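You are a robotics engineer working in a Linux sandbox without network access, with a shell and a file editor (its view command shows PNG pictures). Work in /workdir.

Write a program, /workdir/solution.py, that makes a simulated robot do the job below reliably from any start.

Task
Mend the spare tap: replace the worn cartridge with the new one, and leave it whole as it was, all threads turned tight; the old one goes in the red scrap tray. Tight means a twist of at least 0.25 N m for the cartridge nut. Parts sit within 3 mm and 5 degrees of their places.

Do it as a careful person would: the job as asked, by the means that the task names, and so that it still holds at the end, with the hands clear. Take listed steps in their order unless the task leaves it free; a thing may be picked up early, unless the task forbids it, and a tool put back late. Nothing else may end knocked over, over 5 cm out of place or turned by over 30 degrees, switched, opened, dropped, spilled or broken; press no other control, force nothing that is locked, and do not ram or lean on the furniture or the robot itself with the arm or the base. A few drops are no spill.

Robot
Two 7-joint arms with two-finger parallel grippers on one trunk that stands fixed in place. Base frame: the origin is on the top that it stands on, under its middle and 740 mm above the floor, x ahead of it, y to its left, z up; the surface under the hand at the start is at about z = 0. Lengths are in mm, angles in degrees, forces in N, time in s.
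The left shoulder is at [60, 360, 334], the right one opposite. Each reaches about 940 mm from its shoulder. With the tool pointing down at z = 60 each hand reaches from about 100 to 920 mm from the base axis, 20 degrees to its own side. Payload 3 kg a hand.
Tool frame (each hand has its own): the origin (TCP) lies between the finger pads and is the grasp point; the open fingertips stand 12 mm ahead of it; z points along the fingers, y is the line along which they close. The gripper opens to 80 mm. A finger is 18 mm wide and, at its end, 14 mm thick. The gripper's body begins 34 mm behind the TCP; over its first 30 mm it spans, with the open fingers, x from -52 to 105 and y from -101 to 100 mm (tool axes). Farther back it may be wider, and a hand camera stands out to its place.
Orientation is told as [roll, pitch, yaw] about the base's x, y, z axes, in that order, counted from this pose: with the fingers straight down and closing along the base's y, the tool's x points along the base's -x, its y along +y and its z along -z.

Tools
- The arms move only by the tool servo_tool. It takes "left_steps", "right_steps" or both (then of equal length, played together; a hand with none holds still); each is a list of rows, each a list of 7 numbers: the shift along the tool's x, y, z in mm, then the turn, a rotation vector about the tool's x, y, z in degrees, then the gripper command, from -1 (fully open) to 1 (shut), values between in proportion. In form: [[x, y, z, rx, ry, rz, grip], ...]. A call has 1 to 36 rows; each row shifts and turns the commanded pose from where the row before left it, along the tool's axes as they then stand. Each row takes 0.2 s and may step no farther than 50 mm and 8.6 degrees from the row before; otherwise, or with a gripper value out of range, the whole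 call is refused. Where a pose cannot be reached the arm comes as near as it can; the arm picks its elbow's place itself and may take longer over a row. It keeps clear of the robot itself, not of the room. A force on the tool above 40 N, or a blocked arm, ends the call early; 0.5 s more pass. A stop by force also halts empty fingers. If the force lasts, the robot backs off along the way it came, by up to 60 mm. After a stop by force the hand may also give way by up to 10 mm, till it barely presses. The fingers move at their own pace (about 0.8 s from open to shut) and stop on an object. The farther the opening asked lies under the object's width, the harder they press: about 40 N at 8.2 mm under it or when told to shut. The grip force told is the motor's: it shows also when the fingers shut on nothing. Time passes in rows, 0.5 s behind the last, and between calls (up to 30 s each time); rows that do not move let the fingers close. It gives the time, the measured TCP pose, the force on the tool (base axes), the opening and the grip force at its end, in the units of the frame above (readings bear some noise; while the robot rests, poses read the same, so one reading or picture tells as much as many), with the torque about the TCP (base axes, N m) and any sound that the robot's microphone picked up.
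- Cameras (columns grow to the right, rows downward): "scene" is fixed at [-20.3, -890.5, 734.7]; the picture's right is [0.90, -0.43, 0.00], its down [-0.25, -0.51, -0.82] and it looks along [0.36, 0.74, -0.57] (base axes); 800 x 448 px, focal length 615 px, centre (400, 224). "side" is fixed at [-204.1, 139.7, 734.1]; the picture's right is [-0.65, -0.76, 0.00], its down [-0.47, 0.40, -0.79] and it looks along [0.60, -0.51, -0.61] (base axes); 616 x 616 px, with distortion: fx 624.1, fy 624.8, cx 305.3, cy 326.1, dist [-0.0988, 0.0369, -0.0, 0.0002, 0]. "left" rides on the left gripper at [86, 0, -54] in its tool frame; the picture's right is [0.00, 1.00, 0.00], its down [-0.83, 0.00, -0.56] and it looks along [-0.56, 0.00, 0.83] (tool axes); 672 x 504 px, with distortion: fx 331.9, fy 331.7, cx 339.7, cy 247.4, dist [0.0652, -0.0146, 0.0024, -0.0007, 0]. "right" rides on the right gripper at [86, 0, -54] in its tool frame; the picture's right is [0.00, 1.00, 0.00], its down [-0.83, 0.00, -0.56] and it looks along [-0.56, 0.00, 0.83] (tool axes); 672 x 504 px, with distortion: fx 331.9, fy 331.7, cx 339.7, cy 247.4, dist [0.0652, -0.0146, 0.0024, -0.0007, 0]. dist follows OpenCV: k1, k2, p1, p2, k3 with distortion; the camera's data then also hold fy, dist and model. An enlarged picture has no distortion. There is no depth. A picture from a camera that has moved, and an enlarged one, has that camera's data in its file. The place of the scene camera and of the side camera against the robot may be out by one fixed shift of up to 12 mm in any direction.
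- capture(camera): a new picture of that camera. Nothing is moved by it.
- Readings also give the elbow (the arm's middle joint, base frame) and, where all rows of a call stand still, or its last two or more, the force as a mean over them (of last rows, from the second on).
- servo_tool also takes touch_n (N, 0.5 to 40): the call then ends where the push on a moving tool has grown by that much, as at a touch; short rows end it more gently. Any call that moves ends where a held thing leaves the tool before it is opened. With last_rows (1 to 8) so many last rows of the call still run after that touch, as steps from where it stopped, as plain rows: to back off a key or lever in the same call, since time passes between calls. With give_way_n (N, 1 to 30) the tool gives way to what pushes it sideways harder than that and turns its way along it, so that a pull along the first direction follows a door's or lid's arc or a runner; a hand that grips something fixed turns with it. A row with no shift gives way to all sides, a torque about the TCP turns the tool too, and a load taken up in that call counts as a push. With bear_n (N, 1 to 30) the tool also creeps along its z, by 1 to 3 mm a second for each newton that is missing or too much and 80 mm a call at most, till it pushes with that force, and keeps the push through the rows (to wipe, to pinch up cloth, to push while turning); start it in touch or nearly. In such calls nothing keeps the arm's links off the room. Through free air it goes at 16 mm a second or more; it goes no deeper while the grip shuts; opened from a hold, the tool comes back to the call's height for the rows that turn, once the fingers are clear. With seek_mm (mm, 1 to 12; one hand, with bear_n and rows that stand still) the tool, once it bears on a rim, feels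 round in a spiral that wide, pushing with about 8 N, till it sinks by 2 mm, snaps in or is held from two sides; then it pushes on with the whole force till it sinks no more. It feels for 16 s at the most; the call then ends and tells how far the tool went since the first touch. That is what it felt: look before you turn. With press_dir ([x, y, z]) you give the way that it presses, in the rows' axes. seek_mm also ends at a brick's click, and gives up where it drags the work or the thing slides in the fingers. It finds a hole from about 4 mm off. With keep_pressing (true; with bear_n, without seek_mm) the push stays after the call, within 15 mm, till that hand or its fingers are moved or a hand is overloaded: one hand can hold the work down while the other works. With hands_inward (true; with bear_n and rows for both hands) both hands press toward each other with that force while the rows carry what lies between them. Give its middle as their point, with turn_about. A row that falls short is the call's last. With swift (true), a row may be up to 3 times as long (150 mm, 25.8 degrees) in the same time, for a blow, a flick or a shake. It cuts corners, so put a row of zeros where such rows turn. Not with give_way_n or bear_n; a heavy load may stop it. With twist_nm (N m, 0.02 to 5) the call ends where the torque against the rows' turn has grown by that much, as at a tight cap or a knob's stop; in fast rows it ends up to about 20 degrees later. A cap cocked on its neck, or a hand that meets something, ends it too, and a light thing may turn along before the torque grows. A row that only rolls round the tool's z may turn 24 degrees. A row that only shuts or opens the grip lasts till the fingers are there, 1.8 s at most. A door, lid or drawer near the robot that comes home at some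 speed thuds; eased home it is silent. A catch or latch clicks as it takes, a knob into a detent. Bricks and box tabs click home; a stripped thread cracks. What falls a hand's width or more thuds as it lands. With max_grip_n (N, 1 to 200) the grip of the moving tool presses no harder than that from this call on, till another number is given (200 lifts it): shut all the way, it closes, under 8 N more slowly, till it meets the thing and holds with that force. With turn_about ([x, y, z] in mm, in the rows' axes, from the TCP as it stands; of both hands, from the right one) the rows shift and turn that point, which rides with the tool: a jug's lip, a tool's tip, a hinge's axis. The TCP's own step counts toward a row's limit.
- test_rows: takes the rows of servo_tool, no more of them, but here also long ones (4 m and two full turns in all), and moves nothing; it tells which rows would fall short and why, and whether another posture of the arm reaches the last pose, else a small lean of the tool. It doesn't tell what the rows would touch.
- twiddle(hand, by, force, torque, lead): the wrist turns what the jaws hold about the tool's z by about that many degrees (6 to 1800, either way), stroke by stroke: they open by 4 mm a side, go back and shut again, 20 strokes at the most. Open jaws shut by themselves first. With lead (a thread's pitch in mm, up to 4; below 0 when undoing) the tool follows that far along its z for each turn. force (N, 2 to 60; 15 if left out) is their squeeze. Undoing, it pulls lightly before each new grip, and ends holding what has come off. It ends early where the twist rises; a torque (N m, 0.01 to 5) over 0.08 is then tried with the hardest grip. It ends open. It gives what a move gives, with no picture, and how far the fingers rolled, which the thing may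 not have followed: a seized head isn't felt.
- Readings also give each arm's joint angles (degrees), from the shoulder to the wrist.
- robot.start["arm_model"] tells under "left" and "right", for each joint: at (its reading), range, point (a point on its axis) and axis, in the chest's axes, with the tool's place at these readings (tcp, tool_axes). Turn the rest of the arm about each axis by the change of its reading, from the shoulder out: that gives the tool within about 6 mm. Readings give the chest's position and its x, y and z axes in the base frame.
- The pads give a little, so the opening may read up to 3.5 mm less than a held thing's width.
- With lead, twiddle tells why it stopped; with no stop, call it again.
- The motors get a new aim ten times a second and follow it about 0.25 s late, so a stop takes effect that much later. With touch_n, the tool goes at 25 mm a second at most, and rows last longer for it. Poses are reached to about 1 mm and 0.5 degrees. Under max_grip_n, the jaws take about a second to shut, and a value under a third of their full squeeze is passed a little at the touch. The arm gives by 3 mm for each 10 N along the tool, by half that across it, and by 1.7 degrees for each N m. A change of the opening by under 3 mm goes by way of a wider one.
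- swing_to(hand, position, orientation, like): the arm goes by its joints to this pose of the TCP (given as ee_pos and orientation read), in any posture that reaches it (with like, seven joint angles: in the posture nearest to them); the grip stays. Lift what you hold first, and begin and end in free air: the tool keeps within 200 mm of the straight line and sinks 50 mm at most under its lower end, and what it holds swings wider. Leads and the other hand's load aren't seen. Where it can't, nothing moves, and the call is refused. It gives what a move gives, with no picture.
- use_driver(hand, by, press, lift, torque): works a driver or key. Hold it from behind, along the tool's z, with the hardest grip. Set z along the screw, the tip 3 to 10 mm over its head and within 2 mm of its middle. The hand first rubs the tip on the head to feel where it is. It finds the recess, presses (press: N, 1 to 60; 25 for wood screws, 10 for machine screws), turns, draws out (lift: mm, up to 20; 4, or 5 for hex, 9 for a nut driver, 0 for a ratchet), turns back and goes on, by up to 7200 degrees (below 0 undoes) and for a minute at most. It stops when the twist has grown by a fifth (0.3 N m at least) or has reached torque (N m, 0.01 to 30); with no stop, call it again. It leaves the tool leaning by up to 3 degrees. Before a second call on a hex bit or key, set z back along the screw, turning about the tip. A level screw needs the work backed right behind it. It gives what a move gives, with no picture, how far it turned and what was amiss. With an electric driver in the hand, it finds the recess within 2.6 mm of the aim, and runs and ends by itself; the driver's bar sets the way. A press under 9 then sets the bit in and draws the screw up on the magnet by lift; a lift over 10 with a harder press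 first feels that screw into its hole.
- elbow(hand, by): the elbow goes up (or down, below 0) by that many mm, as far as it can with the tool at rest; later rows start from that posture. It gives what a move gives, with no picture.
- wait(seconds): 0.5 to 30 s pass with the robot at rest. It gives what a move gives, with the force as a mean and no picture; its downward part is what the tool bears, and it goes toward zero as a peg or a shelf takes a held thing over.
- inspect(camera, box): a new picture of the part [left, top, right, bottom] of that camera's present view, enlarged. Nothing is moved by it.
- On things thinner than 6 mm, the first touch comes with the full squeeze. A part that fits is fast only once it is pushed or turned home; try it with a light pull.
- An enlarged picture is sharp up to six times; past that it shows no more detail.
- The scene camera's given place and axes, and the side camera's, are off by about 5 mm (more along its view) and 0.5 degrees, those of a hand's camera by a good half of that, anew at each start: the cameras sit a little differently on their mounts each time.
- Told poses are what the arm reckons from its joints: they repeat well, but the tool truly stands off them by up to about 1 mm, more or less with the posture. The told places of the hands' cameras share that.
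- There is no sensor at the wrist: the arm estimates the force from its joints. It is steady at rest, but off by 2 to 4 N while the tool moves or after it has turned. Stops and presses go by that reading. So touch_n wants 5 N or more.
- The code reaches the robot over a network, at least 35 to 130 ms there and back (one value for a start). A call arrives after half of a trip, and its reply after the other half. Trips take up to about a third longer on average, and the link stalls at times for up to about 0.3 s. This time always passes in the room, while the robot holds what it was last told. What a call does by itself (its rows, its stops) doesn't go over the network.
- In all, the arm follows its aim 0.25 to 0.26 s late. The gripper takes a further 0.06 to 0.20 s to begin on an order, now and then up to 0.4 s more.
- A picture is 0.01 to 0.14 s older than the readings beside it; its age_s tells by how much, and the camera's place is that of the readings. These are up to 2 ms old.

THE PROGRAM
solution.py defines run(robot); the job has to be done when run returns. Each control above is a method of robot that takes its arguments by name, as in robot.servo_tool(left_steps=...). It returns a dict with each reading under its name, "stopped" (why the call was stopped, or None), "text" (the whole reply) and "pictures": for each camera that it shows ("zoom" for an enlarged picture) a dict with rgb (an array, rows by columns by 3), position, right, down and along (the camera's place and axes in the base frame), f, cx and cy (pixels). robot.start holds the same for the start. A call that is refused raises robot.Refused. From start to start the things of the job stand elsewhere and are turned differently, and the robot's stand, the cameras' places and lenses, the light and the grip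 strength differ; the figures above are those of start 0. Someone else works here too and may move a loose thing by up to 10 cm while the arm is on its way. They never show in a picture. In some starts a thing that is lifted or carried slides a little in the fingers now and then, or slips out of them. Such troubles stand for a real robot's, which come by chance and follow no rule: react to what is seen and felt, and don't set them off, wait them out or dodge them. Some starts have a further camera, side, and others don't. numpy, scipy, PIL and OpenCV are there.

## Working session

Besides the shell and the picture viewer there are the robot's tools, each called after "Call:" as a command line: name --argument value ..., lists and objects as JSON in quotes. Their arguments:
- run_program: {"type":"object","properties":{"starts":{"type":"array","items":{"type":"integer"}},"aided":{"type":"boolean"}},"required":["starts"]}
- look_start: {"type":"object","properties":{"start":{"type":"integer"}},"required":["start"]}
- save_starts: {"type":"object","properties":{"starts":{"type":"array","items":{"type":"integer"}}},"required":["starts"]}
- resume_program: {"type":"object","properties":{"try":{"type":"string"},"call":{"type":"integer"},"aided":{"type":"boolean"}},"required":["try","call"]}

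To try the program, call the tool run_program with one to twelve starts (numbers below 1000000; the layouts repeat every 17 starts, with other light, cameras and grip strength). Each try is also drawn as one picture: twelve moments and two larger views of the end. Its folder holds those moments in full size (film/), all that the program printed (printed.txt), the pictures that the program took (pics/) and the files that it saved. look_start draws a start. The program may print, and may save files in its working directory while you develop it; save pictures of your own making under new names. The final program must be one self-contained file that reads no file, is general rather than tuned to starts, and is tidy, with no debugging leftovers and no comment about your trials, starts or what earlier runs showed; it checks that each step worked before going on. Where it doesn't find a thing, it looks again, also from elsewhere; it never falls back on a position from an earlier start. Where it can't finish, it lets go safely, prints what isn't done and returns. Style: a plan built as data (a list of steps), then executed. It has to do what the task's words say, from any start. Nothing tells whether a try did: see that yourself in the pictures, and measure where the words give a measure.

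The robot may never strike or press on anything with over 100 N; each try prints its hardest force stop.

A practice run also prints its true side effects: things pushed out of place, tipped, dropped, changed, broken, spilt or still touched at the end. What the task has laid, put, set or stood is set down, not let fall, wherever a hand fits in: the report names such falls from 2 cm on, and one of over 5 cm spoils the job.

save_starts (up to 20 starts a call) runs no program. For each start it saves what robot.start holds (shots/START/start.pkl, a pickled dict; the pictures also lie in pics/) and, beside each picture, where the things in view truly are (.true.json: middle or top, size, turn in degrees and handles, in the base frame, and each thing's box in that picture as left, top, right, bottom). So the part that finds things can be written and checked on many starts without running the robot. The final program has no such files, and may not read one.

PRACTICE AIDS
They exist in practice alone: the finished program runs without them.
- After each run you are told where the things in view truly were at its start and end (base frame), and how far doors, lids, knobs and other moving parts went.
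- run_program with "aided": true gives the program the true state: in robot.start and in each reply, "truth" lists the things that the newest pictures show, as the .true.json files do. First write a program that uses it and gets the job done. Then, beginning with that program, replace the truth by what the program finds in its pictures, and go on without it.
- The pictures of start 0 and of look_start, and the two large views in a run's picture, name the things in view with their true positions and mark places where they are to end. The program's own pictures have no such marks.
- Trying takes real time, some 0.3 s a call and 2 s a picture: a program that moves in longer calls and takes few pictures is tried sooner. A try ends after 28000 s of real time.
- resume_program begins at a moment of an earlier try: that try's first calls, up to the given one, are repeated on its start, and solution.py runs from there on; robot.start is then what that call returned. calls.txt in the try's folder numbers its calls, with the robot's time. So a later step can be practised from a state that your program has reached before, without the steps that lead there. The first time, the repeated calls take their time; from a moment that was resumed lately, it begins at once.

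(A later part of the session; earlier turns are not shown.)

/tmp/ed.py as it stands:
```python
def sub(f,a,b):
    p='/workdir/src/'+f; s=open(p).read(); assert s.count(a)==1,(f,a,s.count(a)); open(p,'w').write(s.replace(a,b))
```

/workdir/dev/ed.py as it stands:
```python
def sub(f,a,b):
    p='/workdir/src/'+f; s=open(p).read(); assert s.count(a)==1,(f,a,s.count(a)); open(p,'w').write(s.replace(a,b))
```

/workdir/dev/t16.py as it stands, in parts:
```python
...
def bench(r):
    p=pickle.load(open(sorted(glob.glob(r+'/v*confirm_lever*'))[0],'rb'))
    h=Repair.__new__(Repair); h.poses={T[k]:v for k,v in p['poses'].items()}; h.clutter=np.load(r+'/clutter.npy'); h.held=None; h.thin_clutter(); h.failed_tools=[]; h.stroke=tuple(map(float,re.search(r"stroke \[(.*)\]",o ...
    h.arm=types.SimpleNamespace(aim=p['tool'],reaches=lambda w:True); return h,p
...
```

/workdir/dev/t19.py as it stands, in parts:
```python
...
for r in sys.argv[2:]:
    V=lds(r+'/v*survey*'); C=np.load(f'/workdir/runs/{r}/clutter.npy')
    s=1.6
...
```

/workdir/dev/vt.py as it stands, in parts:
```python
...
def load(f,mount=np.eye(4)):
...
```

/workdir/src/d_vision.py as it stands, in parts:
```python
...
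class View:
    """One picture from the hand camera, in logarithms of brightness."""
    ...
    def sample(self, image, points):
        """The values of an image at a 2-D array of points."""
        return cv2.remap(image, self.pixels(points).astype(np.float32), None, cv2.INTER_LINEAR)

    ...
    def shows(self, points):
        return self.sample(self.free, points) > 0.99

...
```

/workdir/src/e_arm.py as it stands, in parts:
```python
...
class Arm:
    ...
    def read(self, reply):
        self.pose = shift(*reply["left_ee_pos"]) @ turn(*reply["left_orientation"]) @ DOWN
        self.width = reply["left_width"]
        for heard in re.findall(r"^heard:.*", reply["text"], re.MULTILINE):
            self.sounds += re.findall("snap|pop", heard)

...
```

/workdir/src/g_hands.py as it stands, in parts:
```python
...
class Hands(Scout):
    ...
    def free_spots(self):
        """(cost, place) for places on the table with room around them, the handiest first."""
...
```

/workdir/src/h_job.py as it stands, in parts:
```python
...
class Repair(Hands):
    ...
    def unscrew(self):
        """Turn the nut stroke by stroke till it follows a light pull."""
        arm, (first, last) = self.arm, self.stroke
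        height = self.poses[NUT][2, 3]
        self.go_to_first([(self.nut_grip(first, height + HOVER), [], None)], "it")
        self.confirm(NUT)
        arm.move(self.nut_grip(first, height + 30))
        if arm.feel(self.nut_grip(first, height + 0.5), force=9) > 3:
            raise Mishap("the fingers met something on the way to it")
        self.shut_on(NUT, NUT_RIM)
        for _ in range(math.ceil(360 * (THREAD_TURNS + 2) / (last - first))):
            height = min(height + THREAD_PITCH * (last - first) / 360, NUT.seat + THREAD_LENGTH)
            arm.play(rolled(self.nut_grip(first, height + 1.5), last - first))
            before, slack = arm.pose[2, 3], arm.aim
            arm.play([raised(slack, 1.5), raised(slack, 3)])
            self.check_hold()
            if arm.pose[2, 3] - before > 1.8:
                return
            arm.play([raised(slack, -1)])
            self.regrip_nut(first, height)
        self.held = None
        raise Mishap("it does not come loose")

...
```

```bash
cd /workdir; cat > /tmp/e.py <<'E'
exec(open('/workdir/dev/ed.py').read())
sub('h_job.py','before > 1.8:','before > 0.8:')
E
python3 /tmp/e.py; dev/build.sh; cp -r src src_030
```

```text
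1754 solution.py
```

Call:
run_program --starts '[63,64,65,66,67,75,78,81,84,1001,20002,300003]' --aided false

```text
start 63: the program ran to its end; ended at 529 s after 320 calls; force stops 0; side effects: none; picture: runs/030_start63/film.png
truly, at the start (base frame, mm): new cartridge middle [236.0, -22.0, 33.0], turned 32.0 degrees; tap dome middle [285.0, -150.0, 84.0], turned -90.0 degrees; spare tap lever middle [313.0, -150.0, 121.0], turned -90.0 degrees; red scrap tray top [340.0, -9.0, 4.0], turned 93.0 degrees; leaflet middle [548.0, -171.0, 133.0], turned -83.0 degrees; pink baby bottle middle [440.0, -501.0, 53.0], turned -105.0 degrees; blue baby bottle middle [350.0, -501.0, 53.0], turned -80.0 degrees; teal baby t-shirt middle [489.0, 198.0, 25.0], its own corners (two of the hem, then the upper outer ends) [[540.0, 258.0, 6.0], [534.0, 233.0, 5.0], [573.0, 180.0, 9.0], [473.0, 236.0, 10.0]], the middle of its top edge [441.0, 192.0, 9.0], 29% lying open; scrap tray middle [340.0, -9.0, 13.0], turned -87.0 degrees; yellow baby bottle middle [260.0, -501.0, 53.0], turned -70.0 degrees; laundry tray middle [405.0, 195.0, 18.0], turned -90.0 degrees; orange baby t-shirt middle [314.0, 209.0, 23.0], its own corners (two of the hem, then the upper outer ends) [[318.0, 194.0, 9.0], [325.0, 212.0, 5.0], [257.0, 269.0, 5.0], [395.0, 214.0, 5.0]], the middle of its top edge [303.0, 109.0, 6.0], 29% lying open
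truly, at the end (base frame, mm): new cartridge middle [284.0, -150.0, 91.0], turned -90.0 degrees; tap dome middle [285.0, -150.0, 84.0], turned 37.0 degrees; spare tap lever middle [313.0, -150.0, 121.0], turned -90.0 degrees; worn cartridge middle [340.0, -7.0, 37.0], turned -90.0 degrees; red scrap tray top [340.0, -9.0, 4.0], turned 93.0 degrees; leaflet middle [548.0, -171.0, 133.0], turned -83.0 degrees; scrap tray middle [340.0, -9.0, 13.0], turned -87.0 degrees; orange baby t-shirt middle [314.0, 209.0, 23.0], its own corners (two of the hem, then the upper outer ends) [[318.0, 194.0, 9.0], [325.0, 212.0, 5.0], [257.0, 269.0, 5.0], [395.0, 214.0, 5.0]], the middle of its top edge [303.0, 109.0, 6.0], 29% lying open; laundry tray middle [405.0, 195.0, 18.0], turned -90.0 degrees; teal baby t-shirt middle [489.0, 198.0, 25.0], its own corners (two of the hem, then the upper outer ends) [[540.0, 258.0, 6.0], [534.0, 233.0, 5.0], [573.0, 180.0, 9.0], [473.0, 236.0, 10.0]], the middle of its top edge [441.0, 192.0, 9.0], 29% lying open
  dome: stopped in row 10 (left hand): the held thing left the tool; the commanded pose is now the measured on
    found dome [334.0, -278.5, 0.0] yaw -0.0 tilt 0.0
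The tap is mended.

start 64: the program ran to its end; ended at 792 s after 556 calls; force stops 0; side effects: none; picture: runs/030_start64/film.png
truly, at the start (base frame, mm): new cartridge middle [131.0, -156.0, 33.0], turned -28.0 degrees; tap dome middle [185.0, -250.0, 84.0], turned -90.0 degrees; spare tap lever middle [213.0, -250.0, 121.0], turned -90.0 degrees; red scrap tray top [244.0, -107.0, 4.0], turned 75.0 degrees; leaflet middle [454.0, -254.0, 133.0], turned -88.0 degrees; pink baby bottle middle [340.0, -601.0, 53.0], turned -105.0 degrees; blue baby bottle middle [250.0, -601.0, 53.0], turned -80.0 degrees; teal baby t-shirt middle [389.0, 98.0, 25.0], its own corners (two of the hem, then the upper outer ends) [[440.0, 158.0, 6.0], [434.0, 133.0, 5.0], [473.0, 80.0, 9.0], [373.0, 136.0, 10.0]], the middle of its top edge [341.0, 92.0, 9.0], 29% lying open
truly, at the end (base frame, mm): new cartridge middle [184.0, -250.0, 91.0], turned -90.0 degrees; tap dome middle [185.0, -250.0, 84.0], turned 132.0 degrees; spare tap lever middle [213.0, -250.0, 121.0], turned -90.0 degrees; worn cartridge middle [243.0, -106.0, 37.0], turned -90.0 degrees; red scrap tray top [244.0, -107.0, 4.0], turned 75.0 degrees; leaflet middle [454.0, -254.0, 133.0], turned -88.0 degrees; scrap tray middle [244.0, -107.0, 13.0], turned -105.0 degrees; orange baby t-shirt middle [215.0, 108.0, 23.0], its own corners (two of the hem, then the upper outer ends) [[218.0, 94.0, 9.0], [225.0, 112.0, 5.0], [157.0, 169.0, 5.0], [295.0, 114.0, 5.0]], the middle of its top edge [203.0, 9.0, 6.0], 29% lying open; laundry tray middle [305.0, 95.0, 18.0], turned -90.0 degrees; teal baby t-shirt middle [389.0, 98.0, 25.0], its own corners (two of the hem, then the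 upper outer ends) [[440.0, 158.0, 6.0], [434.0, 133.0, 5.0], [473.0, 80.0, 9.0], [373.0, 136.0, 10.0]], the middle of its top edge [341.0, 92.0, 9.0], 29% lying open
  cartridge nut: the fingers did not shut on it
    found cartridge nut [-26.9, -130.1, 0.0] yaw 179.9 tilt 0.0
The tap is mended.

start 65: the program ran to its end; ended at 471 s after 305 calls; force stops 0; side effects: none; picture: runs/030_start65/film.png
truly, at the start (base frame, mm): new cartridge middle [228.0, -294.0, 33.0], turned -90.0 degrees; tap dome middle [285.0, -200.0, 84.0], turned -90.0 degrees; spare tap lever middle [313.0, -200.0, 121.0], turned -90.0 degrees; red scrap tray top [389.0, -123.0, 4.0], turned 98.0 degrees; leaflet middle [615.0, -230.0, 133.0], turned -88.0 degrees; blue baby bottle middle [350.0, -551.0, 53.0], turned -80.0 degrees; pink baby bottle middle [440.0, -551.0, 53.0], turned -105.0 degrees; yellow baby bottle middle [260.0, -551.0, 53.0], turned -70.0 degrees; scrap tray middle [389.0, -123.0, 13.0], turned -82.0 degrees; teal baby t-shirt middle [489.0, 148.0, 25.0], its own corners (two of the hem, then the upper outer ends) [[540.0, 208.0, 6.0], [534.0, 183.0, 5.0], [573.0, 130.0, 9.0], [473.0, 186.0, 10.0]], the middle of its top edge [441.0, 142.0, 9.0], 29% lying open; bottle nipple middle [285.0, -651.0, 19.0], turned -90.0 degrees; pink bottle collar middle [190.0, -636.0, 10.0], turned -90.0 degrees; bottle nipple middle [285.0, -726.0, 19.0], turned -90.0 degrees; laundry tray middle [405.0, 145.0, 18.0], turned -90.0 degrees
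truly, at the end (base frame, mm): new cartridge middle [284.0, -200.0, 91.0], turned -90.0 degrees; tap dome middle [285.0, -200.0, 84.0], turned 170.0 degrees; spare tap lever middle [313.0, -200.0, 121.0], turned -91.0 degrees; worn cartridge middle [391.0, -125.0, 37.0], turned -90.0 degrees; red scrap tray top [389.0, -123.0, 4.0], turned 98.0 degrees; leaflet middle [615.0, -230.0, 133.0], turned -88.0 degrees; scrap tray middle [389.0, -123.0, 13.0], turned -82.0 degrees
The tap is mended.

start 66: the program ran to its end; ended at 575 s after 331 calls; force stops 0; side effects: none; picture: runs/030_start66/film.png
truly, at the start (base frame, mm): new cartridge middle [87.0, -161.0, 33.0], turned -161.0 degrees; tap dome middle [235.0, -250.0, 84.0], turned -90.0 degrees; spare tap lever middle [263.0, -250.0, 121.0], turned -90.0 degrees; red scrap tray top [298.0, -115.0, 4.0], turned -108.0 degrees; blue baby bottle middle [300.0, -601.0, 53.0], turned -80.0 degrees; pink baby bottle middle [390.0, -601.0, 53.0], turned -105.0 degrees; yellow baby bottle middle [210.0, -601.0, 53.0], turned -70.0 degrees; leaflet middle [549.0, -270.0, 133.0], turned -89.0 degrees; teal baby t-shirt middle [439.0, 98.0, 25.0], its own corners (two of the hem, then the upper outer ends) [[490.0, 158.0, 6.0], [484.0, 133.0, 5.0], [523.0, 80.0, 9.0], [423.0, 136.0, 10.0]], the middle of its top edge [391.0, 92.0, 9.0], 29% lying open; laundry tray middle [355.0, 95.0, 18.0], turned -90.0 degrees; scrap tray middle [298.0, -115.0, 13.0], turned 72.0 degrees; bottle nipple middle [235.0, -701.0, 19.0], turned -90.0 degrees
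truly, at the end (base frame, mm): new cartridge middle [233.0, -249.0, 91.0], turned -90.0 degrees; tap dome middle [235.0, -250.0, 84.0], turned -80.0 degrees; spare tap lever middle [263.0, -250.0, 121.0], turned -90.0 degrees; worn cartridge middle [296.0, -114.0, 37.0], turned -90.0 degrees; red scrap tray top [298.0, -115.0, 4.0], turned -108.0 degrees; scrap tray middle [298.0, -115.0, 13.0], turned 72.0 degrees; leaflet middle [549.0, -270.0, 133.0], turned -89.0 degrees; teal baby t-shirt middle [439.0, 98.0, 25.0], its own corners (two of the hem, then the upper outer ends) [[490.0, 158.0, 6.0], [484.0, 133.0, 5.0], [523.0, 80.0, 9.0], [423.0, 136.0, 10.0]], the middle of its top edge [391.0, 92.0, 9.0], 29% lying open; laundry tray middle [355.0, 95.0, 18.0], turned -90.0 degrees; orange baby t-shirt middle [265.0, 109.0, 23.0], its own corners (two of the hem, then the upper outer ends) [[268.0, 94.0, 9.0], [275.0, 112.0, 5.0], [207.0, 169.0, 5.0], [345.0, 114.0, 5.0]], the middle of its top edge [253.0, 9.0, 6.0], 29% lying open
  dome: the fingers met something on the way to it
    found dome [387.1, -209.8, 0.0] yaw 0.0 tilt 0.0
The tap is mended.

start 67: the program ran to its end; ended at 828 s after 552 calls; force stops 0; side effects: none; picture: runs/030_start67/film.png
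truly, at the start (base frame, mm): new cartridge middle [86.0, -229.0, 33.0], turned 58.0 degrees; tap dome middle [185.0, -250.0, 84.0], turned -90.0 degrees; spare tap lever middle [213.0, -250.0, 121.0], turned -90.0 degrees; red scrap tray top [284.0, -107.0, 4.0], turned 99.0 degrees; pink baby bottle middle [340.0, -601.0, 53.0], turned -105.0 degrees; blue baby bottle middle [250.0, -601.0, 53.0], turned -80.0 degrees; leaflet middle [504.0, -265.0, 133.0], turned -90.0 degrees; yellow baby bottle middle [160.0, -601.0, 53.0], turned -70.0 degrees; leaflet middle [524.0, -836.0, 133.0], turned -90.0 degrees; teal baby t-shirt middle [389.0, 98.0, 25.0], its own corners (two of the hem, then the upper outer ends) [[440.0, 158.0, 6.0], [434.0, 133.0, 5.0], [473.0, 80.0, 9.0], [373.0, 136.0, 10.0]], the middle of its top edge [341.0, 92.0, 9.0], 29% lying open; bottle nipple middle [185.0, -701.0, 19.0], turned -90.0 degrees
truly, at the end (base frame, mm): new cartridge middle [183.0, -251.0, 91.0], turned -89.0 degrees; tap dome middle [185.0, -250.0, 84.0], turned 86.0 degrees; spare tap lever middle [213.0, -250.0, 121.0], turned -90.0 degrees; worn cartridge middle [286.0, -107.0, 37.0], turned -90.0 degrees; red scrap tray top [284.0, -107.0, 4.0], turned 99.0 degrees; leaflet middle [504.0, -265.0, 133.0], turned -90.0 degrees; scrap tray middle [284.0, -107.0, 13.0], turned -81.0 degrees; teal baby t-shirt middle [389.0, 98.0, 25.0], its own corners (two of the hem, then the upper outer ends) [[440.0, 158.0, 6.0], [434.0, 133.0, 5.0], [473.0, 80.0, 9.0], [373.0, 136.0, 10.0]], the middle of its top edge [341.0, 92.0, 9.0], 29% lying open; laundry tray middle [305.0, 95.0, 18.0], turned -90.0 degrees; orange baby t-shirt middle [215.0, 108.0, 23.0], its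 own corners (two of the hem, then the upper outer ends) [[218.0, 94.0, 9.0], [225.0, 112.0, 5.0], [157.0, 169.0, 5.0], [295.0, 114.0, 5.0]], the middle of its top edge [203.0, 9.0, 6.0], 29% lying open
    found new cartridge [104.1, -79.1, 0.0] yaw 47.1 tilt 0.0
    found new cartridge [355.2, -219.4, 0.0] yaw 46.2 tilt 0.0
The tap is mended.

start 75: the program ran to its end; ended at 484 s after 302 calls; force stops 0; side effects: none; picture: runs/030_start75/film.png
truly, at the start (base frame, mm): new cartridge middle [123.0, -158.0, 33.0], turned -46.0 degrees; tap dome middle [285.0, -300.0, 84.0], turned -90.0 degrees; spare tap lever middle [313.0, -300.0, 121.0], turned -90.0 degrees; red scrap tray top [368.0, -181.0, 4.0], turned 35.0 degrees; teal baby t-shirt middle [489.0, 48.0, 25.0], its own corners (two of the hem, then the upper outer ends) [[540.0, 108.0, 6.0], [534.0, 83.0, 5.0], [573.0, 30.0, 9.0], [473.0, 86.0, 10.0]], the middle of its top edge [441.0, 42.0, 9.0], 29% lying open; blue baby bottle middle [350.0, -651.0, 53.0], turned -80.0 degrees; pink baby bottle middle [440.0, -651.0, 53.0], turned -105.0 degrees; laundry tray middle [405.0, 45.0, 18.0], turned -90.0 degrees; leaflet middle [609.0, -333.0, 133.0], turned -88.0 degrees; yellow baby bottle middle [260.0, -651.0, 53.0], turned -70.0 degrees; scrap tray middle [368.0, -181.0, 13.0], turned -145.0 degrees; orange baby t-shirt middle [315.0, 59.0, 23.0], its own corners (two of the hem, then the upper outer ends) [[318.0, 44.0, 9.0], [325.0, 62.0, 5.0], [257.0, 119.0, 5.0], [395.0, 64.0, 5.0]], the middle of its top edge [303.0, -41.0, 6.0], 29% lying open
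truly, at the end (base frame, mm): new cartridge middle [284.0, -300.0, 91.0], turned -90.0 degrees; tap dome middle [285.0, -300.0, 84.0], turned 150.0 degrees; spare tap lever middle [313.0, -300.0, 121.0], turned -91.0 degrees; worn cartridge middle [370.0, -180.0, 37.0], turned -90.0 degrees; red scrap tray top [368.0, -181.0, 4.0], turned 35.0 degrees; scrap tray middle [368.0, -181.0, 13.0], turned -145.0 degrees; leaflet middle [609.0, -333.0, 133.0], turned -88.0 degrees; orange baby t-shirt middle [315.0, 59.0, 23.0], its own corners (two of the hem, then the upper outer ends) [[318.0, 44.0, 9.0], [325.0, 62.0, 5.0], [257.0, 119.0, 5.0], [395.0, 64.0, 5.0]], the middle of its top edge [303.0, -41.0, 6.0], 29% lying open
The tap is mended.

start 78: the program ran to its end; ended at 650 s after 377 calls; force stops 0; side effects: none; picture: runs/030_start78/film.png
truly, at the start (base frame, mm): new cartridge middle [186.0, -153.0, 33.0], turned -166.0 degrees; tap dome middle [285.0, -300.0, 84.0], turned -90.0 degrees; spare tap lever middle [313.0, -300.0, 121.0], turned -90.0 degrees; red scrap tray top [350.0, -161.0, 4.0], turned 117.0 degrees; blue baby bottle middle [350.0, -651.0, 53.0], turned -80.0 degrees; pink baby bottle middle [440.0, -651.0, 53.0], turned -105.0 degrees; yellow baby bottle middle [260.0, -651.0, 53.0], turned -70.0 degrees; leaflet middle [599.0, -323.0, 133.0], turned -96.0 degrees; teal baby t-shirt middle [489.0, 48.0, 25.0], its own corners (two of the hem, then the upper outer ends) [[540.0, 108.0, 6.0], [534.0, 83.0, 5.0], [573.0, 30.0, 9.0], [473.0, 86.0, 10.0]], the middle of its top edge [441.0, 42.0, 9.0], 29% lying open; laundry tray middle [405.0, 45.0, 18.0], turned -90.0 degrees; orange baby t-shirt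 middle [315.0, 59.0, 23.0], its own corners (two of the hem, then the upper outer ends) [[318.0, 44.0, 9.0], [325.0, 62.0, 5.0], [257.0, 119.0, 5.0], [395.0, 64.0, 5.0]], the middle of its top edge [303.0, -41.0, 6.0], 29% lying open; bottle nipple middle [285.0, -751.0, 19.0], turned -90.0 degrees; scrap tray middle [350.0, -161.0, 13.0], turned -63.0 degrees; pink bottle collar middle [190.0, -736.0, 10.0], turned -90.0 degrees
truly, at the end (base frame, mm): new cartridge middle [283.0, -300.0, 91.0], turned -90.0 degrees; tap dome middle [285.0, -300.0, 84.0], turned 150.0 degrees; spare tap lever middle [313.0, -300.0, 121.0], turned -90.0 degrees; worn cartridge middle [349.0, -162.0, 37.0], turned -90.0 degrees; red scrap tray top [350.0, -161.0, 4.0], turned 117.0 degrees; scrap tray middle [350.0, -161.0, 13.0], turned -63.0 degrees; leaflet middle [599.0, -323.0, 133.0], turned -96.0 degrees; teal baby t-shirt middle [489.0, 48.0, 25.0], its own corners (two of the hem, then the upper outer ends) [[540.0, 108.0, 6.0], [534.0, 83.0, 5.0], [573.0, 30.0, 9.0], [473.0, 86.0, 10.0]], the middle of its top edge [441.0, 42.0, 9.0], 29% lying open; laundry tray middle [405.0, 45.0, 18.0], turned -90.0 degrees; orange baby t-shirt middle [315.0, 59.0, 23.0], its own corners (two of the hem, then the upper outer ends) [[318.0, 44.0, 9.0], [325.0, 62.0, 5.0], [257.0, 119.0, 5.0], [395.0, 64.0, 5.0]], the middle of its top edge [303.0, -41.0, 6.0], 29% lying open
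  lever: it is not where it was expected
    found lever [443.3, -233.7, 0.0] yaw 49.1 tilt 0.0
The tap is mended.

start 81: the program ran to its end; ended at 3705 s after 15478 calls; force stops 0; side effects: none; picture: runs/030_start81/film.png
truly, at the start (base frame, mm): new cartridge middle [131.0, -156.0, 33.0], turned -28.0 degrees; tap dome middle [185.0, -250.0, 84.0], turned -90.0 degrees; spare tap lever middle [213.0, -250.0, 121.0], turned -90.0 degrees; red scrap tray top [244.0, -107.0, 4.0], turned 75.0 degrees; leaflet middle [454.0, -254.0, 133.0], turned -88.0 degrees; pink baby bottle middle [340.0, -601.0, 53.0], turned -105.0 degrees; teal baby t-shirt middle [389.0, 98.0, 25.0], its own corners (two of the hem, then the upper outer ends) [[440.0, 158.0, 6.0], [434.0, 133.0, 5.0], [473.0, 80.0, 9.0], [373.0, 136.0, 10.0]], the middle of its top edge [341.0, 92.0, 9.0], 29% lying open; blue baby bottle middle [250.0, -601.0, 53.0], turned -80.0 degrees; yellow baby bottle middle [160.0, -601.0, 53.0], turned -70.0 degrees; laundry tray middle [305.0, 95.0, 18.0], turned -90.0 degrees; scrap tray middle [244.0, -107.0, 13.0], turned -105.0 degrees
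truly, at the end (base frame, mm): new cartridge middle [184.0, -251.0, 91.0], turned -90.0 degrees; cartridge nut middle [-35.0, -101.0, 12.0], turned 33.0 degrees; tap dome middle [144.0, -79.0, 22.0], turned -150.0 degrees; spare tap lever middle [277.0, -374.0, 13.0], turned -150.0 degrees; worn cartridge middle [244.0, -105.0, 37.0], turned -90.0 degrees; red scrap tray top [244.0, -107.0, 4.0], turned 75.0 degrees; scrap tray middle [244.0, -107.0, 13.0], turned -105.0 degrees
  cartridge nut: the fingers did not shut on it
    found cartridge nut [-36.5, -99.9, 0.0] yaw -119.8 tilt 0.0
  cartridge nut: it was hemmed in, and has been pushed out
    found cartridge nut [-36.1, -100.1, 0.0] yaw -119.8 tilt 0.0
  cartridge nut: it was hemmed in, and has been pushed out
    found cartridge nut [-36.4, -100.0, 0.0] yaw -59.9 tilt 0.0
  cartridge nut: it was hemmed in, and has been pushed out
    found cartridge nut [-36.3, -100.1, 0.0] yaw 0.0 tilt 0.0
  cartridge nut: the arm finds no way to it
    found cartridge nut [-36.2, -100.2, 0.0] yaw 0.0 tilt 0.0
  cartridge nut: the arm finds no way to it
    found cartridge nut [-36.0, -100.1, 0.0] yaw 0.0 tilt 0.0
  cartridge nut: the arm finds no way to it
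    found cartridge nut [-36.2, -100.0, 0.0] yaw 0.0 tilt 0.0
  cartridge nut: the arm finds no way to it
    found cartridge nut [-36.1, -100.0, 0.0] yaw 179.9 tilt 0.0
  cartridge nut: the arm finds no way to it
    found cartridge nut [-36.2, -100.0, 0.0] yaw 0.0 tilt 0.0
  cartridge nut: the arm finds no way to it
    found cartridge nut [-36.2, -100.1, 0.0] yaw 0.0 tilt 0.0
  cartridge nut: the arm finds no way to it
    found cartridge nut [-36.2, -100.1, 0.0] yaw 0.0 tilt 0.0
  cartridge nut: the arm finds no way to it
    found cartridge nut [-36.2, -100.1, 0.0] yaw 0.0 tilt 0.0
  cartridge nut: the arm finds no way to it
    found cartridge nut [-36.1, -99.9, 0.0] yaw 0.0 tilt 0.0
  cartridge nut: the arm finds no way to it
    found cartridge nut [-36.0, -100.1, 0.0] yaw -119.7 tilt 0.0
  cartridge nut: the arm finds no way to it
    found cartridge nut [-36.3, -100.1, 0.0] yaw -120.1 tilt 0.0
  cartridge nut: the arm finds no way to it
Stopped: the cartridge nut could not be put in its place. Not done: screw the cartridge nut tight; press the d

start 84: the program ran to its end; ended at 794 s after 533 calls; force stops 0; side effects: none; picture: runs/030_start84/film.png
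truly, at the start (base frame, mm): new cartridge middle [86.0, -229.0, 33.0], turned 58.0 degrees; tap dome middle [185.0, -250.0, 84.0], turned -90.0 degrees; spare tap lever middle [213.0, -250.0, 121.0], turned -90.0 degrees; red scrap tray top [284.0, -107.0, 4.0], turned 99.0 degrees; teal baby t-shirt middle [389.0, 98.0, 25.0], its own corners (two of the hem, then the upper outer ends) [[440.0, 158.0, 6.0], [434.0, 133.0, 5.0], [473.0, 80.0, 9.0], [373.0, 136.0, 10.0]], the middle of its top edge [341.0, 92.0, 9.0], 29% lying open; leaflet middle [504.0, -265.0, 133.0], turned -90.0 degrees; pink baby bottle middle [340.0, -601.0, 53.0], turned -105.0 degrees; blue baby bottle middle [250.0, -601.0, 53.0], turned -80.0 degrees; laundry tray middle [305.0, 95.0, 18.0], turned -90.0 degrees; scrap tray middle [284.0, -107.0, 13.0], turned -81.0 degrees; yellow baby bottle middle [160.0, -601.0, 53.0], turned -70.0 degrees
truly, at the end (base frame, mm): new cartridge middle [183.0, -251.0, 91.0], turned -90.0 degrees; tap dome middle [185.0, -250.0, 84.0], turned 102.0 degrees; spare tap lever middle [213.0, -250.0, 121.0], turned -91.0 degrees; worn cartridge middle [285.0, -106.0, 37.0], turned -90.0 degrees; red scrap tray top [284.0, -107.0, 4.0], turned 99.0 degrees; leaflet middle [504.0, -265.0, 133.0], turned -90.0 degrees; scrap tray middle [284.0, -107.0, 13.0], turned -81.0 degrees; teal baby t-shirt middle [389.0, 98.0, 25.0], its own corners (two of the hem, then the upper outer ends) [[440.0, 158.0, 6.0], [434.0, 133.0, 5.0], [473.0, 80.0, 9.0], [373.0, 136.0, 10.0]], the middle of its top edge [341.0, 92.0, 9.0], 29% lying open; laundry tray middle [305.0, 95.0, 18.0], turned -90.0 degrees; orange baby t-shirt middle [215.0, 108.0, 23.0], its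 own corners (two of the hem, then the upper outer ends) [[218.0, 94.0, 9.0], [225.0, 112.0, 5.0], [157.0, 169.0, 5.0], [295.0, 114.0, 5.0]], the middle of its top edge [203.0, 9.0, 6.0], 29% lying open
    found new cartridge [107.1, -89.2, 0.0] yaw 47.5 tilt 0.0
The tap is mended.

start 1001: the program ran to its end; ended at 496 s after 304 calls; force stops 0; side effects: none; picture: runs/030_start1001/film.png
truly, at the start (base frame, mm): new cartridge middle [87.0, -161.0, 33.0], turned -161.0 degrees; tap dome middle [235.0, -250.0, 84.0], turned -90.0 degrees; spare tap lever middle [263.0, -250.0, 121.0], turned -90.0 degrees; red scrap tray top [298.0, -115.0, 4.0], turned -108.0 degrees; leaflet middle [549.0, -270.0, 133.0], turned -89.0 degrees; pink baby bottle middle [390.0, -601.0, 53.0], turned -105.0 degrees; blue baby bottle middle [300.0, -601.0, 53.0], turned -80.0 degrees; yellow baby bottle middle [210.0, -601.0, 53.0], turned -70.0 degrees; teal baby t-shirt middle [439.0, 98.0, 25.0], its own corners (two of the hem, then the upper outer ends) [[490.0, 158.0, 6.0], [484.0, 133.0, 5.0], [523.0, 80.0, 9.0], [423.0, 136.0, 10.0]], the middle of its top edge [391.0, 92.0, 9.0], 29% lying open; scrap tray middle [298.0, -115.0, 13.0], turned 72.0 degrees; bottle nipple middle [235.0, -701.0, 19.0], turned -90.0 degrees; laundry tray middle [355.0, 95.0, 18.0], turned -90.0 degrees; leaflet middle [574.0, -836.0, 133.0], turned -90.0 degrees
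truly, at the end (base frame, mm): new cartridge middle [233.0, -249.0, 91.0], turned -90.0 degrees; tap dome middle [235.0, -250.0, 84.0], turned 137.0 degrees; spare tap lever middle [263.0, -250.0, 121.0], turned -90.0 degrees; worn cartridge middle [298.0, -114.0, 37.0], turned -91.0 degrees; red scrap tray top [298.0, -115.0, 4.0], turned -108.0 degrees; scrap tray middle [298.0, -115.0, 13.0], turned 72.0 degrees; leaflet middle [549.0, -270.0, 133.0], turned -89.0 degrees; teal baby t-shirt middle [439.0, 98.0, 25.0], its own corners (two of the hem, then the upper outer ends) [[490.0, 158.0, 6.0], [484.0, 133.0, 5.0], [523.0, 80.0, 9.0], [423.0, 136.0, 10.0]], the middle of its top edge [391.0, 92.0, 9.0], 29% lying open; laundry tray middle [355.0, 95.0, 18.0], turned -90.0 degrees; orange baby t-shirt middle [265.0, 109.0, 23.0], its own corners (two of the hem, then the upper outer ends) [[268.0, 94.0, 9.0], [275.0, 112.0, 5.0], [207.0, 169.0, 5.0], [345.0, 114.0, 5.0]], the middle of its top edge [253.0, 9.0, 6.0], 29% lying open
The tap is mended.

start 20002: the program ran to its end; ended at 559 s after 319 calls; force stops 0; side effects: none; picture: runs/030_start20002/film.png
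truly, at the start (base frame, mm): new cartridge middle [186.0, -153.0, 33.0], turned -166.0 degrees; tap dome middle [285.0, -300.0, 84.0], turned -90.0 degrees; spare tap lever middle [313.0, -300.0, 121.0], turned -90.0 degrees; red scrap tray top [350.0, -161.0, 4.0], turned 117.0 degrees; teal baby t-shirt middle [489.0, 48.0, 25.0], its own corners (two of the hem, then the upper outer ends) [[540.0, 108.0, 6.0], [534.0, 83.0, 5.0], [573.0, 30.0, 9.0], [473.0, 86.0, 10.0]], the middle of its top edge [441.0, 42.0, 9.0], 29% lying open; laundry tray middle [405.0, 45.0, 18.0], turned -90.0 degrees; leaflet middle [599.0, -323.0, 133.0], turned -96.0 degrees; blue baby bottle middle [350.0, -651.0, 53.0], turned -80.0 degrees; pink baby bottle middle [440.0, -651.0, 53.0], turned -105.0 degrees; yellow baby bottle middle [260.0, -651.0, 53.0], turned -70.0 degrees; scrap tray middle [350.0, -161.0, 13.0], turned -63.0 degrees; orange baby t-shirt middle [315.0, 59.0, 23.0], its own corners (two of the hem, then the upper outer ends) [[318.0, 44.0, 9.0], [325.0, 62.0, 5.0], [257.0, 119.0, 5.0], [395.0, 64.0, 5.0]], the middle of its top edge [303.0, -41.0, 6.0], 29% lying open
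truly, at the end (base frame, mm): new cartridge middle [283.0, -300.0, 91.0], turned -90.0 degrees; tap dome middle [285.0, -300.0, 84.0], turned 150.0 degrees; spare tap lever middle [313.0, -300.0, 121.0], turned -90.0 degrees; worn cartridge middle [349.0, -162.0, 37.0], turned -90.0 degrees; red scrap tray top [350.0, -161.0, 4.0], turned 117.0 degrees; scrap tray middle [350.0, -161.0, 13.0], turned -63.0 degrees; leaflet middle [599.0, -323.0, 133.0], turned -96.0 degrees; teal baby t-shirt middle [489.0, 48.0, 25.0], its own corners (two of the hem, then the upper outer ends) [[540.0, 108.0, 6.0], [534.0, 83.0, 5.0], [573.0, 30.0, 9.0], [473.0, 86.0, 10.0]], the middle of its top edge [441.0, 42.0, 9.0], 29% lying open; laundry tray middle [405.0, 45.0, 18.0], turned -90.0 degrees; orange baby t-shirt middle [315.0, 59.0, 23.0], its own corners (two of the hem, then the upper outer ends) [[318.0, 44.0, 9.0], [325.0, 62.0, 5.0], [257.0, 119.0, 5.0], [395.0, 64.0, 5.0]], the middle of its top edge [303.0, -41.0, 6.0], 29% lying open
The tap is mended.

start 300003: the program ran to its end; ended at 500 s after 305 calls; force stops 0; side effects: none; picture: runs/030_start300003/film.png
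truly, at the start (base frame, mm): new cartridge middle [308.0, -289.0, 33.0], turned -57.0 degrees; tap dome middle [235.0, -200.0, 84.0], turned -90.0 degrees; spare tap lever middle [263.0, -200.0, 121.0], turned -90.0 degrees; red scrap tray top [294.0, -78.0, 4.0], turned -171.0 degrees; leaflet middle [487.0, -217.0, 133.0], turned -93.0 degrees; pink baby bottle middle [390.0, -551.0, 53.0], turned -105.0 degrees; blue baby bottle middle [300.0, -551.0, 53.0], turned -80.0 degrees; teal baby t-shirt middle [439.0, 148.0, 25.0], its own corners (two of the hem, then the upper outer ends) [[490.0, 208.0, 6.0], [484.0, 183.0, 5.0], [523.0, 130.0, 9.0], [423.0, 186.0, 10.0]], the middle of its top edge [391.0, 142.0, 9.0], 29% lying open; scrap tray middle [294.0, -78.0, 13.0], turned 9.0 degrees; yellow baby bottle middle [210.0, -551.0, 53.0], turned -70.0 degrees; laundry tray middle [355.0, 145.0, 18.0], turned -90.0 degrees
truly, at the end (base frame, mm): new cartridge middle [234.0, -200.0, 91.0], turned -89.0 degrees; tap dome middle [235.0, -200.0, 84.0], turned 163.0 degrees; spare tap lever middle [263.0, -200.0, 121.0], turned -90.0 degrees; worn cartridge middle [295.0, -77.0, 37.0], turned -90.0 degrees; red scrap tray top [294.0, -78.0, 4.0], turned -171.0 degrees; leaflet middle [487.0, -217.0, 133.0], turned -93.0 degrees; scrap tray middle [294.0, -78.0, 13.0], turned 9.0 degrees; teal baby t-shirt middle [439.0, 148.0, 25.0], its own corners (two of the hem, then the upper outer ends) [[490.0, 208.0, 6.0], [484.0, 183.0, 5.0], [523.0, 130.0, 9.0], [423.0, 186.0, 10.0]], the middle of its top edge [391.0, 142.0, 9.0], 29% lying open; laundry tray middle [355.0, 145.0, 18.0], turned -90.0 degrees; orange baby t-shirt middle [265.0, 159.0, 23.0],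 its own corners (two of the hem, then the upper outer ends) [[268.0, 144.0, 9.0], [275.0, 162.0, 5.0], [207.0, 219.0, 5.0], [345.0, 164.0, 5.0]], the middle of its top edge [253.0, 59.0, 6.0], 29% lying open
The tap is mended.
```

```bash
cd /workdir; L=runs/030_start81/log.txt; grep "locate cartridge nut OK" $L | head -6 | cut -c1-110; grep "? fails" $L | sed 's/[0-9.-]\+/N/g' | sort | uniq -c | sort -rn | head -8 | cut -c1-220; grep "push_out" $L | cut -c1-170; grep "\. " $L | grep -B8 "fingers shut_on.*w 0\.[0-9]" | cut -c1-130 | head -12
```

```text
   locate cartridge nut OK [184.9, -249.1, 74.0] yaw -0.1 tilt 0.0 share 0.92 ev 109 0.1s
   locate cartridge nut OK [54.9, -118.8, 40.1] yaw 159.5 tilt 0.4 share 0.90 ev 105 0.3s
   locate cartridge nut OK [54.1, -119.1, 0.0] yaw 159.9 tilt 0.0 share 0.89 ev 136 0.1s
   locate cartridge nut OK [54.0, -119.4, 0.0] yaw 159.9 tilt 0.0 share 0.89 ev 133 0.1s
   locate cartridge nut OK [-36.5, -99.9, 1.2] yaw -119.8 tilt 0.3 share 0.94 ev 408 6.1s
   locate cartridge nut OK [-36.1, -100.1, 1.2] yaw -119.8 tilt 0.2 share 0.95 ev 412 6.1s
   1062       ? fails left hand would fall short: row N, N, N, N (row N: the arm would meet the robot's body; short by N mm and N degrees; no clear posture reaches the
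   1058       ? fails left hand would fall short: row N, N, N, N, N (row N: the arm would meet the other arm; short by N mm and N degrees; another posture of the arm
    891       ? fails left hand would fall short: row N, N, N, N (row N: the arm would meet the robot's body; short by N mm and N degrees; no clear posture reaches th
    879       ? fails left hand would fall short: row N, N, N, N, N, N (row N: the arm would meet the other arm; short by N mm and N degrees; another posture of the a
    842       ? fails left hand would fall short: row N, N, N, N (row N: the arm would meet the robot's body; short by N mm and N degrees; no clear posture reaches t
    675       ? fails left hand would fall short: row N, N, N, N, N (row N: the arm would meet the other arm; short by N mm and N degrees; another posture of the arm 
    544       ? fails left hand would fall short: row N, N, N, N, N, N (row N: the arm would meet the other arm; short by N mm and N degrees; no clear posture reaches
    476       ? fails left hand would fall short: row N, N, N, N, N (row N: the arm would meet the robot's body; short by N mm and N degrees; another posture of the a
      . fingers push_out 1  [-82.2, -161.8, 64.2] [-0.2, 49.7, 14.7] lag [0.1, -0.5, 0.5] F [-2.0, 1.0, -1.0] Tz 0.21 w 80.0 0.1 ['clock: 642.3']
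      . feel push_out 18 {'touch_n': 9} [-134.1, -175.6, 18.7] [-0.1, 49.7, 14.7] lag [-51.8, -14.3, -45.0] F [-1.0, 0.0, 1.0] Tz 0.11 w 80.0 0.1 ['clock: 646.5']
      . feel push_out 16 {'touch_n': 9} [-76.2, -160.1, 19.5] [-0.2, 49.7, 14.7] lag [57.9, 14.9, 0.9] F [2.0, 0.0, -1.0] Tz -0.16 w 80.0 0.0 ['clock: 650.3']
      . move push_out 7  [-28.1, -146.7, 64.3] [-0.2, 49.7, 14.8] lag [48.0, 12.7, 45.7] F [0.0, -1.0, -0.0] Tz -0.21 w 80.0 0.1 ['clock: 652.3']
      . fingers push_out 1  [-106.3, -130.0, 63.9] [-0.2, 50.2, -15.0] lag [0.1, 0.1, 0.2] F [2.0, -2.0, -1.0] Tz -0.29 w 80.0 0.0 ['clock: 834.1']
      . feel push_out 18 {'touch_n': 9} [-158.3, -116.1, 18.5] [-0.1, 50.2, -15.0] lag [-51.9, 14.0, -45.2] F [-1.0, 2.0, 1.0] Tz 0.14 w 80.0 0.0 ['clock: 838.3']
      . feel push_out 8 {'touch_n': 9} [-129.3, -124.2, 18.7] [-0.2, 50.2, -15.1] lag [28.8, -8.0, 0.1] F [2.0, -0.0, -2.0] Tz -0.08 w 80.0 0.0 ['clock: 840.5']
      . move push_out 7  [-80.3, -136.8, 64.4] [-0.2, 50.1, -15.0] lag [48.9, -12.8, 45.8] F [2.0, -1.0, -0.0] Tz -0.18 w 80.0 0.0 ['clock: 842.5']
      . fingers push_out 1  [-97.0, -147.7, 63.8] [-0.3, 50.2, -0.3] lag [-0.3, -0.3, 0.1] F [0.0, -1.0, -3.0] Tz -0.04 w 80.0 0.0 ['clock: 1011.3']
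      . feel push_out 18 {'touch_n': 9} [-150.9, -147.5, 18.9] [-0.3, 50.2, -0.3] lag [-54.2, -0.1, -44.8] F [0.0, -1.0, 0.0] Tz 0.01 w 80.0 0.0 ['clock: 1015.8']
      . feel push_out 8 {'touch_n': 9} [-121.0, -147.6, 19.1] [-0.3, 50.2, -0.3] lag [29.1, -0.4, 0.5] F [0.0, 1.0, -0.0] Tz 0.05 w 80.0 0.0 ['clock: 1018.0']
      . move push_out 7  [-71.1, -147.2, 64.1] [-0.3, 50.1, -0.3] lag [49.0, 0.0, 45.5] F [0.0, 0.0, 0.0] Tz -0.04 w 80.0 0.0 ['clock: 1020.1']
      . move let_go 5  [184.4, -250.8, 190.4] [-0.1, 0.1, 179.8] lag [-0.2, -1.1, 69.9] F [0.0, -2.0, -2.0] Tz -0.11 w 25.4 0.1 ['
      . fingers let_go 1  [184.2, -250.6, 190.5] [-0.1, 0.1, 179.8] lag [-0.2, -0.2, 0.1] F [0.0, -2.0, -2.0] Tz -0.15 w 80.0 0.1 
      . move go_to 36  [208.3, -213.9, 357.1] [0.0, 26.9, -4.5] lag [23.9, 36.5, 166.7] F [-2.0, 3.0, -1.0] Tz 0.47 w 80.0 0.0 ['c
      . move go_to 5  [208.8, -213.3, 361.7] [0.1, 27.8, -0.2] lag [0.2, 1.1, 4.2] F [-2.0, 3.0, 0.0] Tz 0.49 w 80.0 0.1 ['clock: 
      . move go_to 15  [53.3, -118.8, 88.8] [-0.1, 0.0, -20.1] lag [-155.6, 94.6, -273.1] F [-1.0, 2.0, -2.0] Tz 0.34 w 80.0 0.0 [
      . fingers grasp 1  [53.4, -118.9, 88.8] [-0.1, 0.1, -20.1] lag [-0.3, 0.1, 0.1] F [-1.0, 2.0, -2.0] Tz 0.35 w 65.1 0.1 ['clo
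      . move grasp 2  [53.9, -119.4, 68.6] [-0.1, 0.1, -20.1] lag [0.2, -0.4, -20.1] F [-2.0, 3.0, -1.0] Tz 0.3 w 65.1 0.1 ['clock
      . feel grasp 13 {'touch_n': 9} [54.2, -119.5, 18.9] [-0.1, 0.1, -20.1] lag [0.2, -0.1, -49.6] F [-1.0, -0.0, 0.0] Tz -0.06 w
      . fingers shut_on 1  [54.2, -119.4, 18.9] [-0.1, 0.1, -20.1] lag [0.2, -0.0, 0.4] F [-1.0, -0.0, 0.0] Tz -0.04 w 0.0 25.1 ['
```

View /workdir/runs/030_start81/film.png

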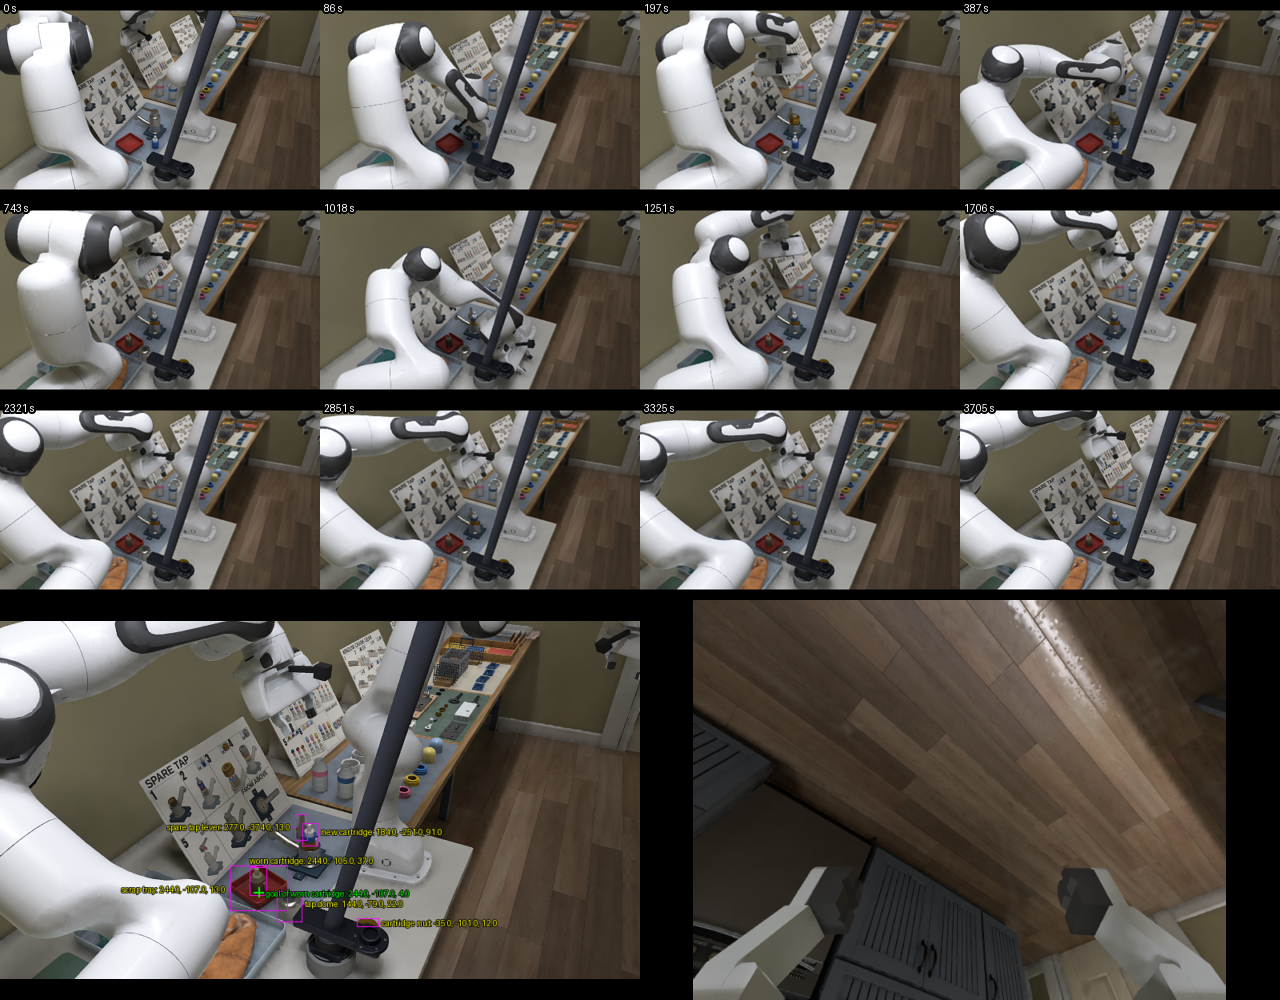

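```bash
cd /workdir; cat dev/t19.py; cat > dev/t31.py <<'E'
import sys; sys.path.insert(0,'/workdir/dev')
from t16 import *
ims=[]
for r in sys.argv[1:]:
    r='/workdir/runs/'+r; h,p=bench(r)
    q=pickle.load(open(sorted(glob.glob(r+'/v*confirm_worn*'))[0],'rb'))
    xs,ys=np.meshgrid(np.arange(-120,620,1.),np.arange(260,-520,-1.)); G=np.dstack([xs,ys,0*xs]); acc=[]
    for f in sorted(glob.glob(r+'/v*survey*')):
        z=pickle.load(open(f,'rb')); v=View(types.SimpleNamespace(mount=p['mount']),z,z['tool'],80)
        a=v.sample(z['rgb'][:,:,::-1].astype(np.float32),G); a[~v.shows(G)]=np.nan; acc.append(a)
    import warnings; warnings.simplefilter('ignore')
    im=np.nan_to_num(np.nanmedian(acc,axis=0)).astype(np.uint8).copy()
    px=lambda P:(int(P[0]+120),int(260-P[1]))
    for P in h.clutter: cv2.circle(im,px(P),2,(0,0,255) if P[2]>60 else (0,200,255) if P[2]>0 else (255,0,0),-1)
    for c,s in h.free_spots(): cv2.putText(im,'%d'%-c,px(s-(8,4)),0,.33,(0,120,0),1)
    for n in('lever','dome','cartridge nut'): cv2.circle(im,px(q['poses'][n][:3,3]),25,(255,0,255),1); cv2.putText(im,n[-5:],px(q['poses'][n][:3,3]+(20,20,0)),0,.5,(255,0,255),1)
    for x in range(-100,601,100): cv2.putText(im,str(x),px((x,-515)),0,.4,(0,255,255))
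    for y in range(-500,201,100): cv2.putText(im,str(y),px((-120,y)),0,.4,(0,255,255))
    ims.append(im)
cv2.imwrite('/workdir/dev/o31.png',np.hstack(ims))
E
python3 dev/t31.py 030_start81 030_start84
```

```text
exec(open('/workdir/dev/vt.py').read())
ims=[]
for r in sys.argv[2:]:
    V=lds(r+'/v*survey*'); C=np.load(f'/workdir/runs/{r}/clutter.npy')
    s=1.6
    xs,ys=np.meshgrid(np.arange(-50,750,s),np.arange(250,-700,-s))
    g=np.dstack([xs,ys,0*xs]); acc=[]
    for v in V:
        im=v.sample(v.p['rgb'][:,:,::-1].astype(np.float32),g); im[~v.shows(g)]=np.nan; acc.append(im)
    im=np.clip(np.nan_to_num(np.nanmedian(acc,axis=0))*1.0,0,255).astype(np.uint8)
    for x in range(0,700,100): u=int((x+50)/s); cv2.line(im,(u,0),(u,999),(255,255,0),1); cv2.putText(im,str(x),(u+2,12),0,.45,(0,255,255))
    for y in range(-600,300,100): u=int((250-y)/s); cv2.line(im,(0,u),(999,u),(255,255,0),1); cv2.putText(im,str(y),(2,u-2),0,.45,(0,255,255))
    col=cv2.applyColorMap(np.clip((C[:,2]+20)*255/300,0,255).astype(np.uint8),cv2.COLORMAP_JET)[:,0]
    for p,c in zip(C,col): cv2.circle(im,(int((p[0]+50)/s),int((250-p[1])/s)),1,c.tolist(),-1)
    side=np.zeros((220,im.shape[1],3),np.uint8)
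    for p,c in zip(C,col): cv2.circle(side,(int((p[0]+50)/s),int((310-p[2])/s)),1,c.tolist(),-1)
    cv2.line(side,(0,int(310/s)),(999,int(310/s)),(255,255,255),1)
    cv2.putText(im,r,(200,40),0,.7,(0,255,255),2)
    ims.append(np.vstack([im,side]))
cv2.imwrite(sys.argv[1],np.hstack(ims))
```

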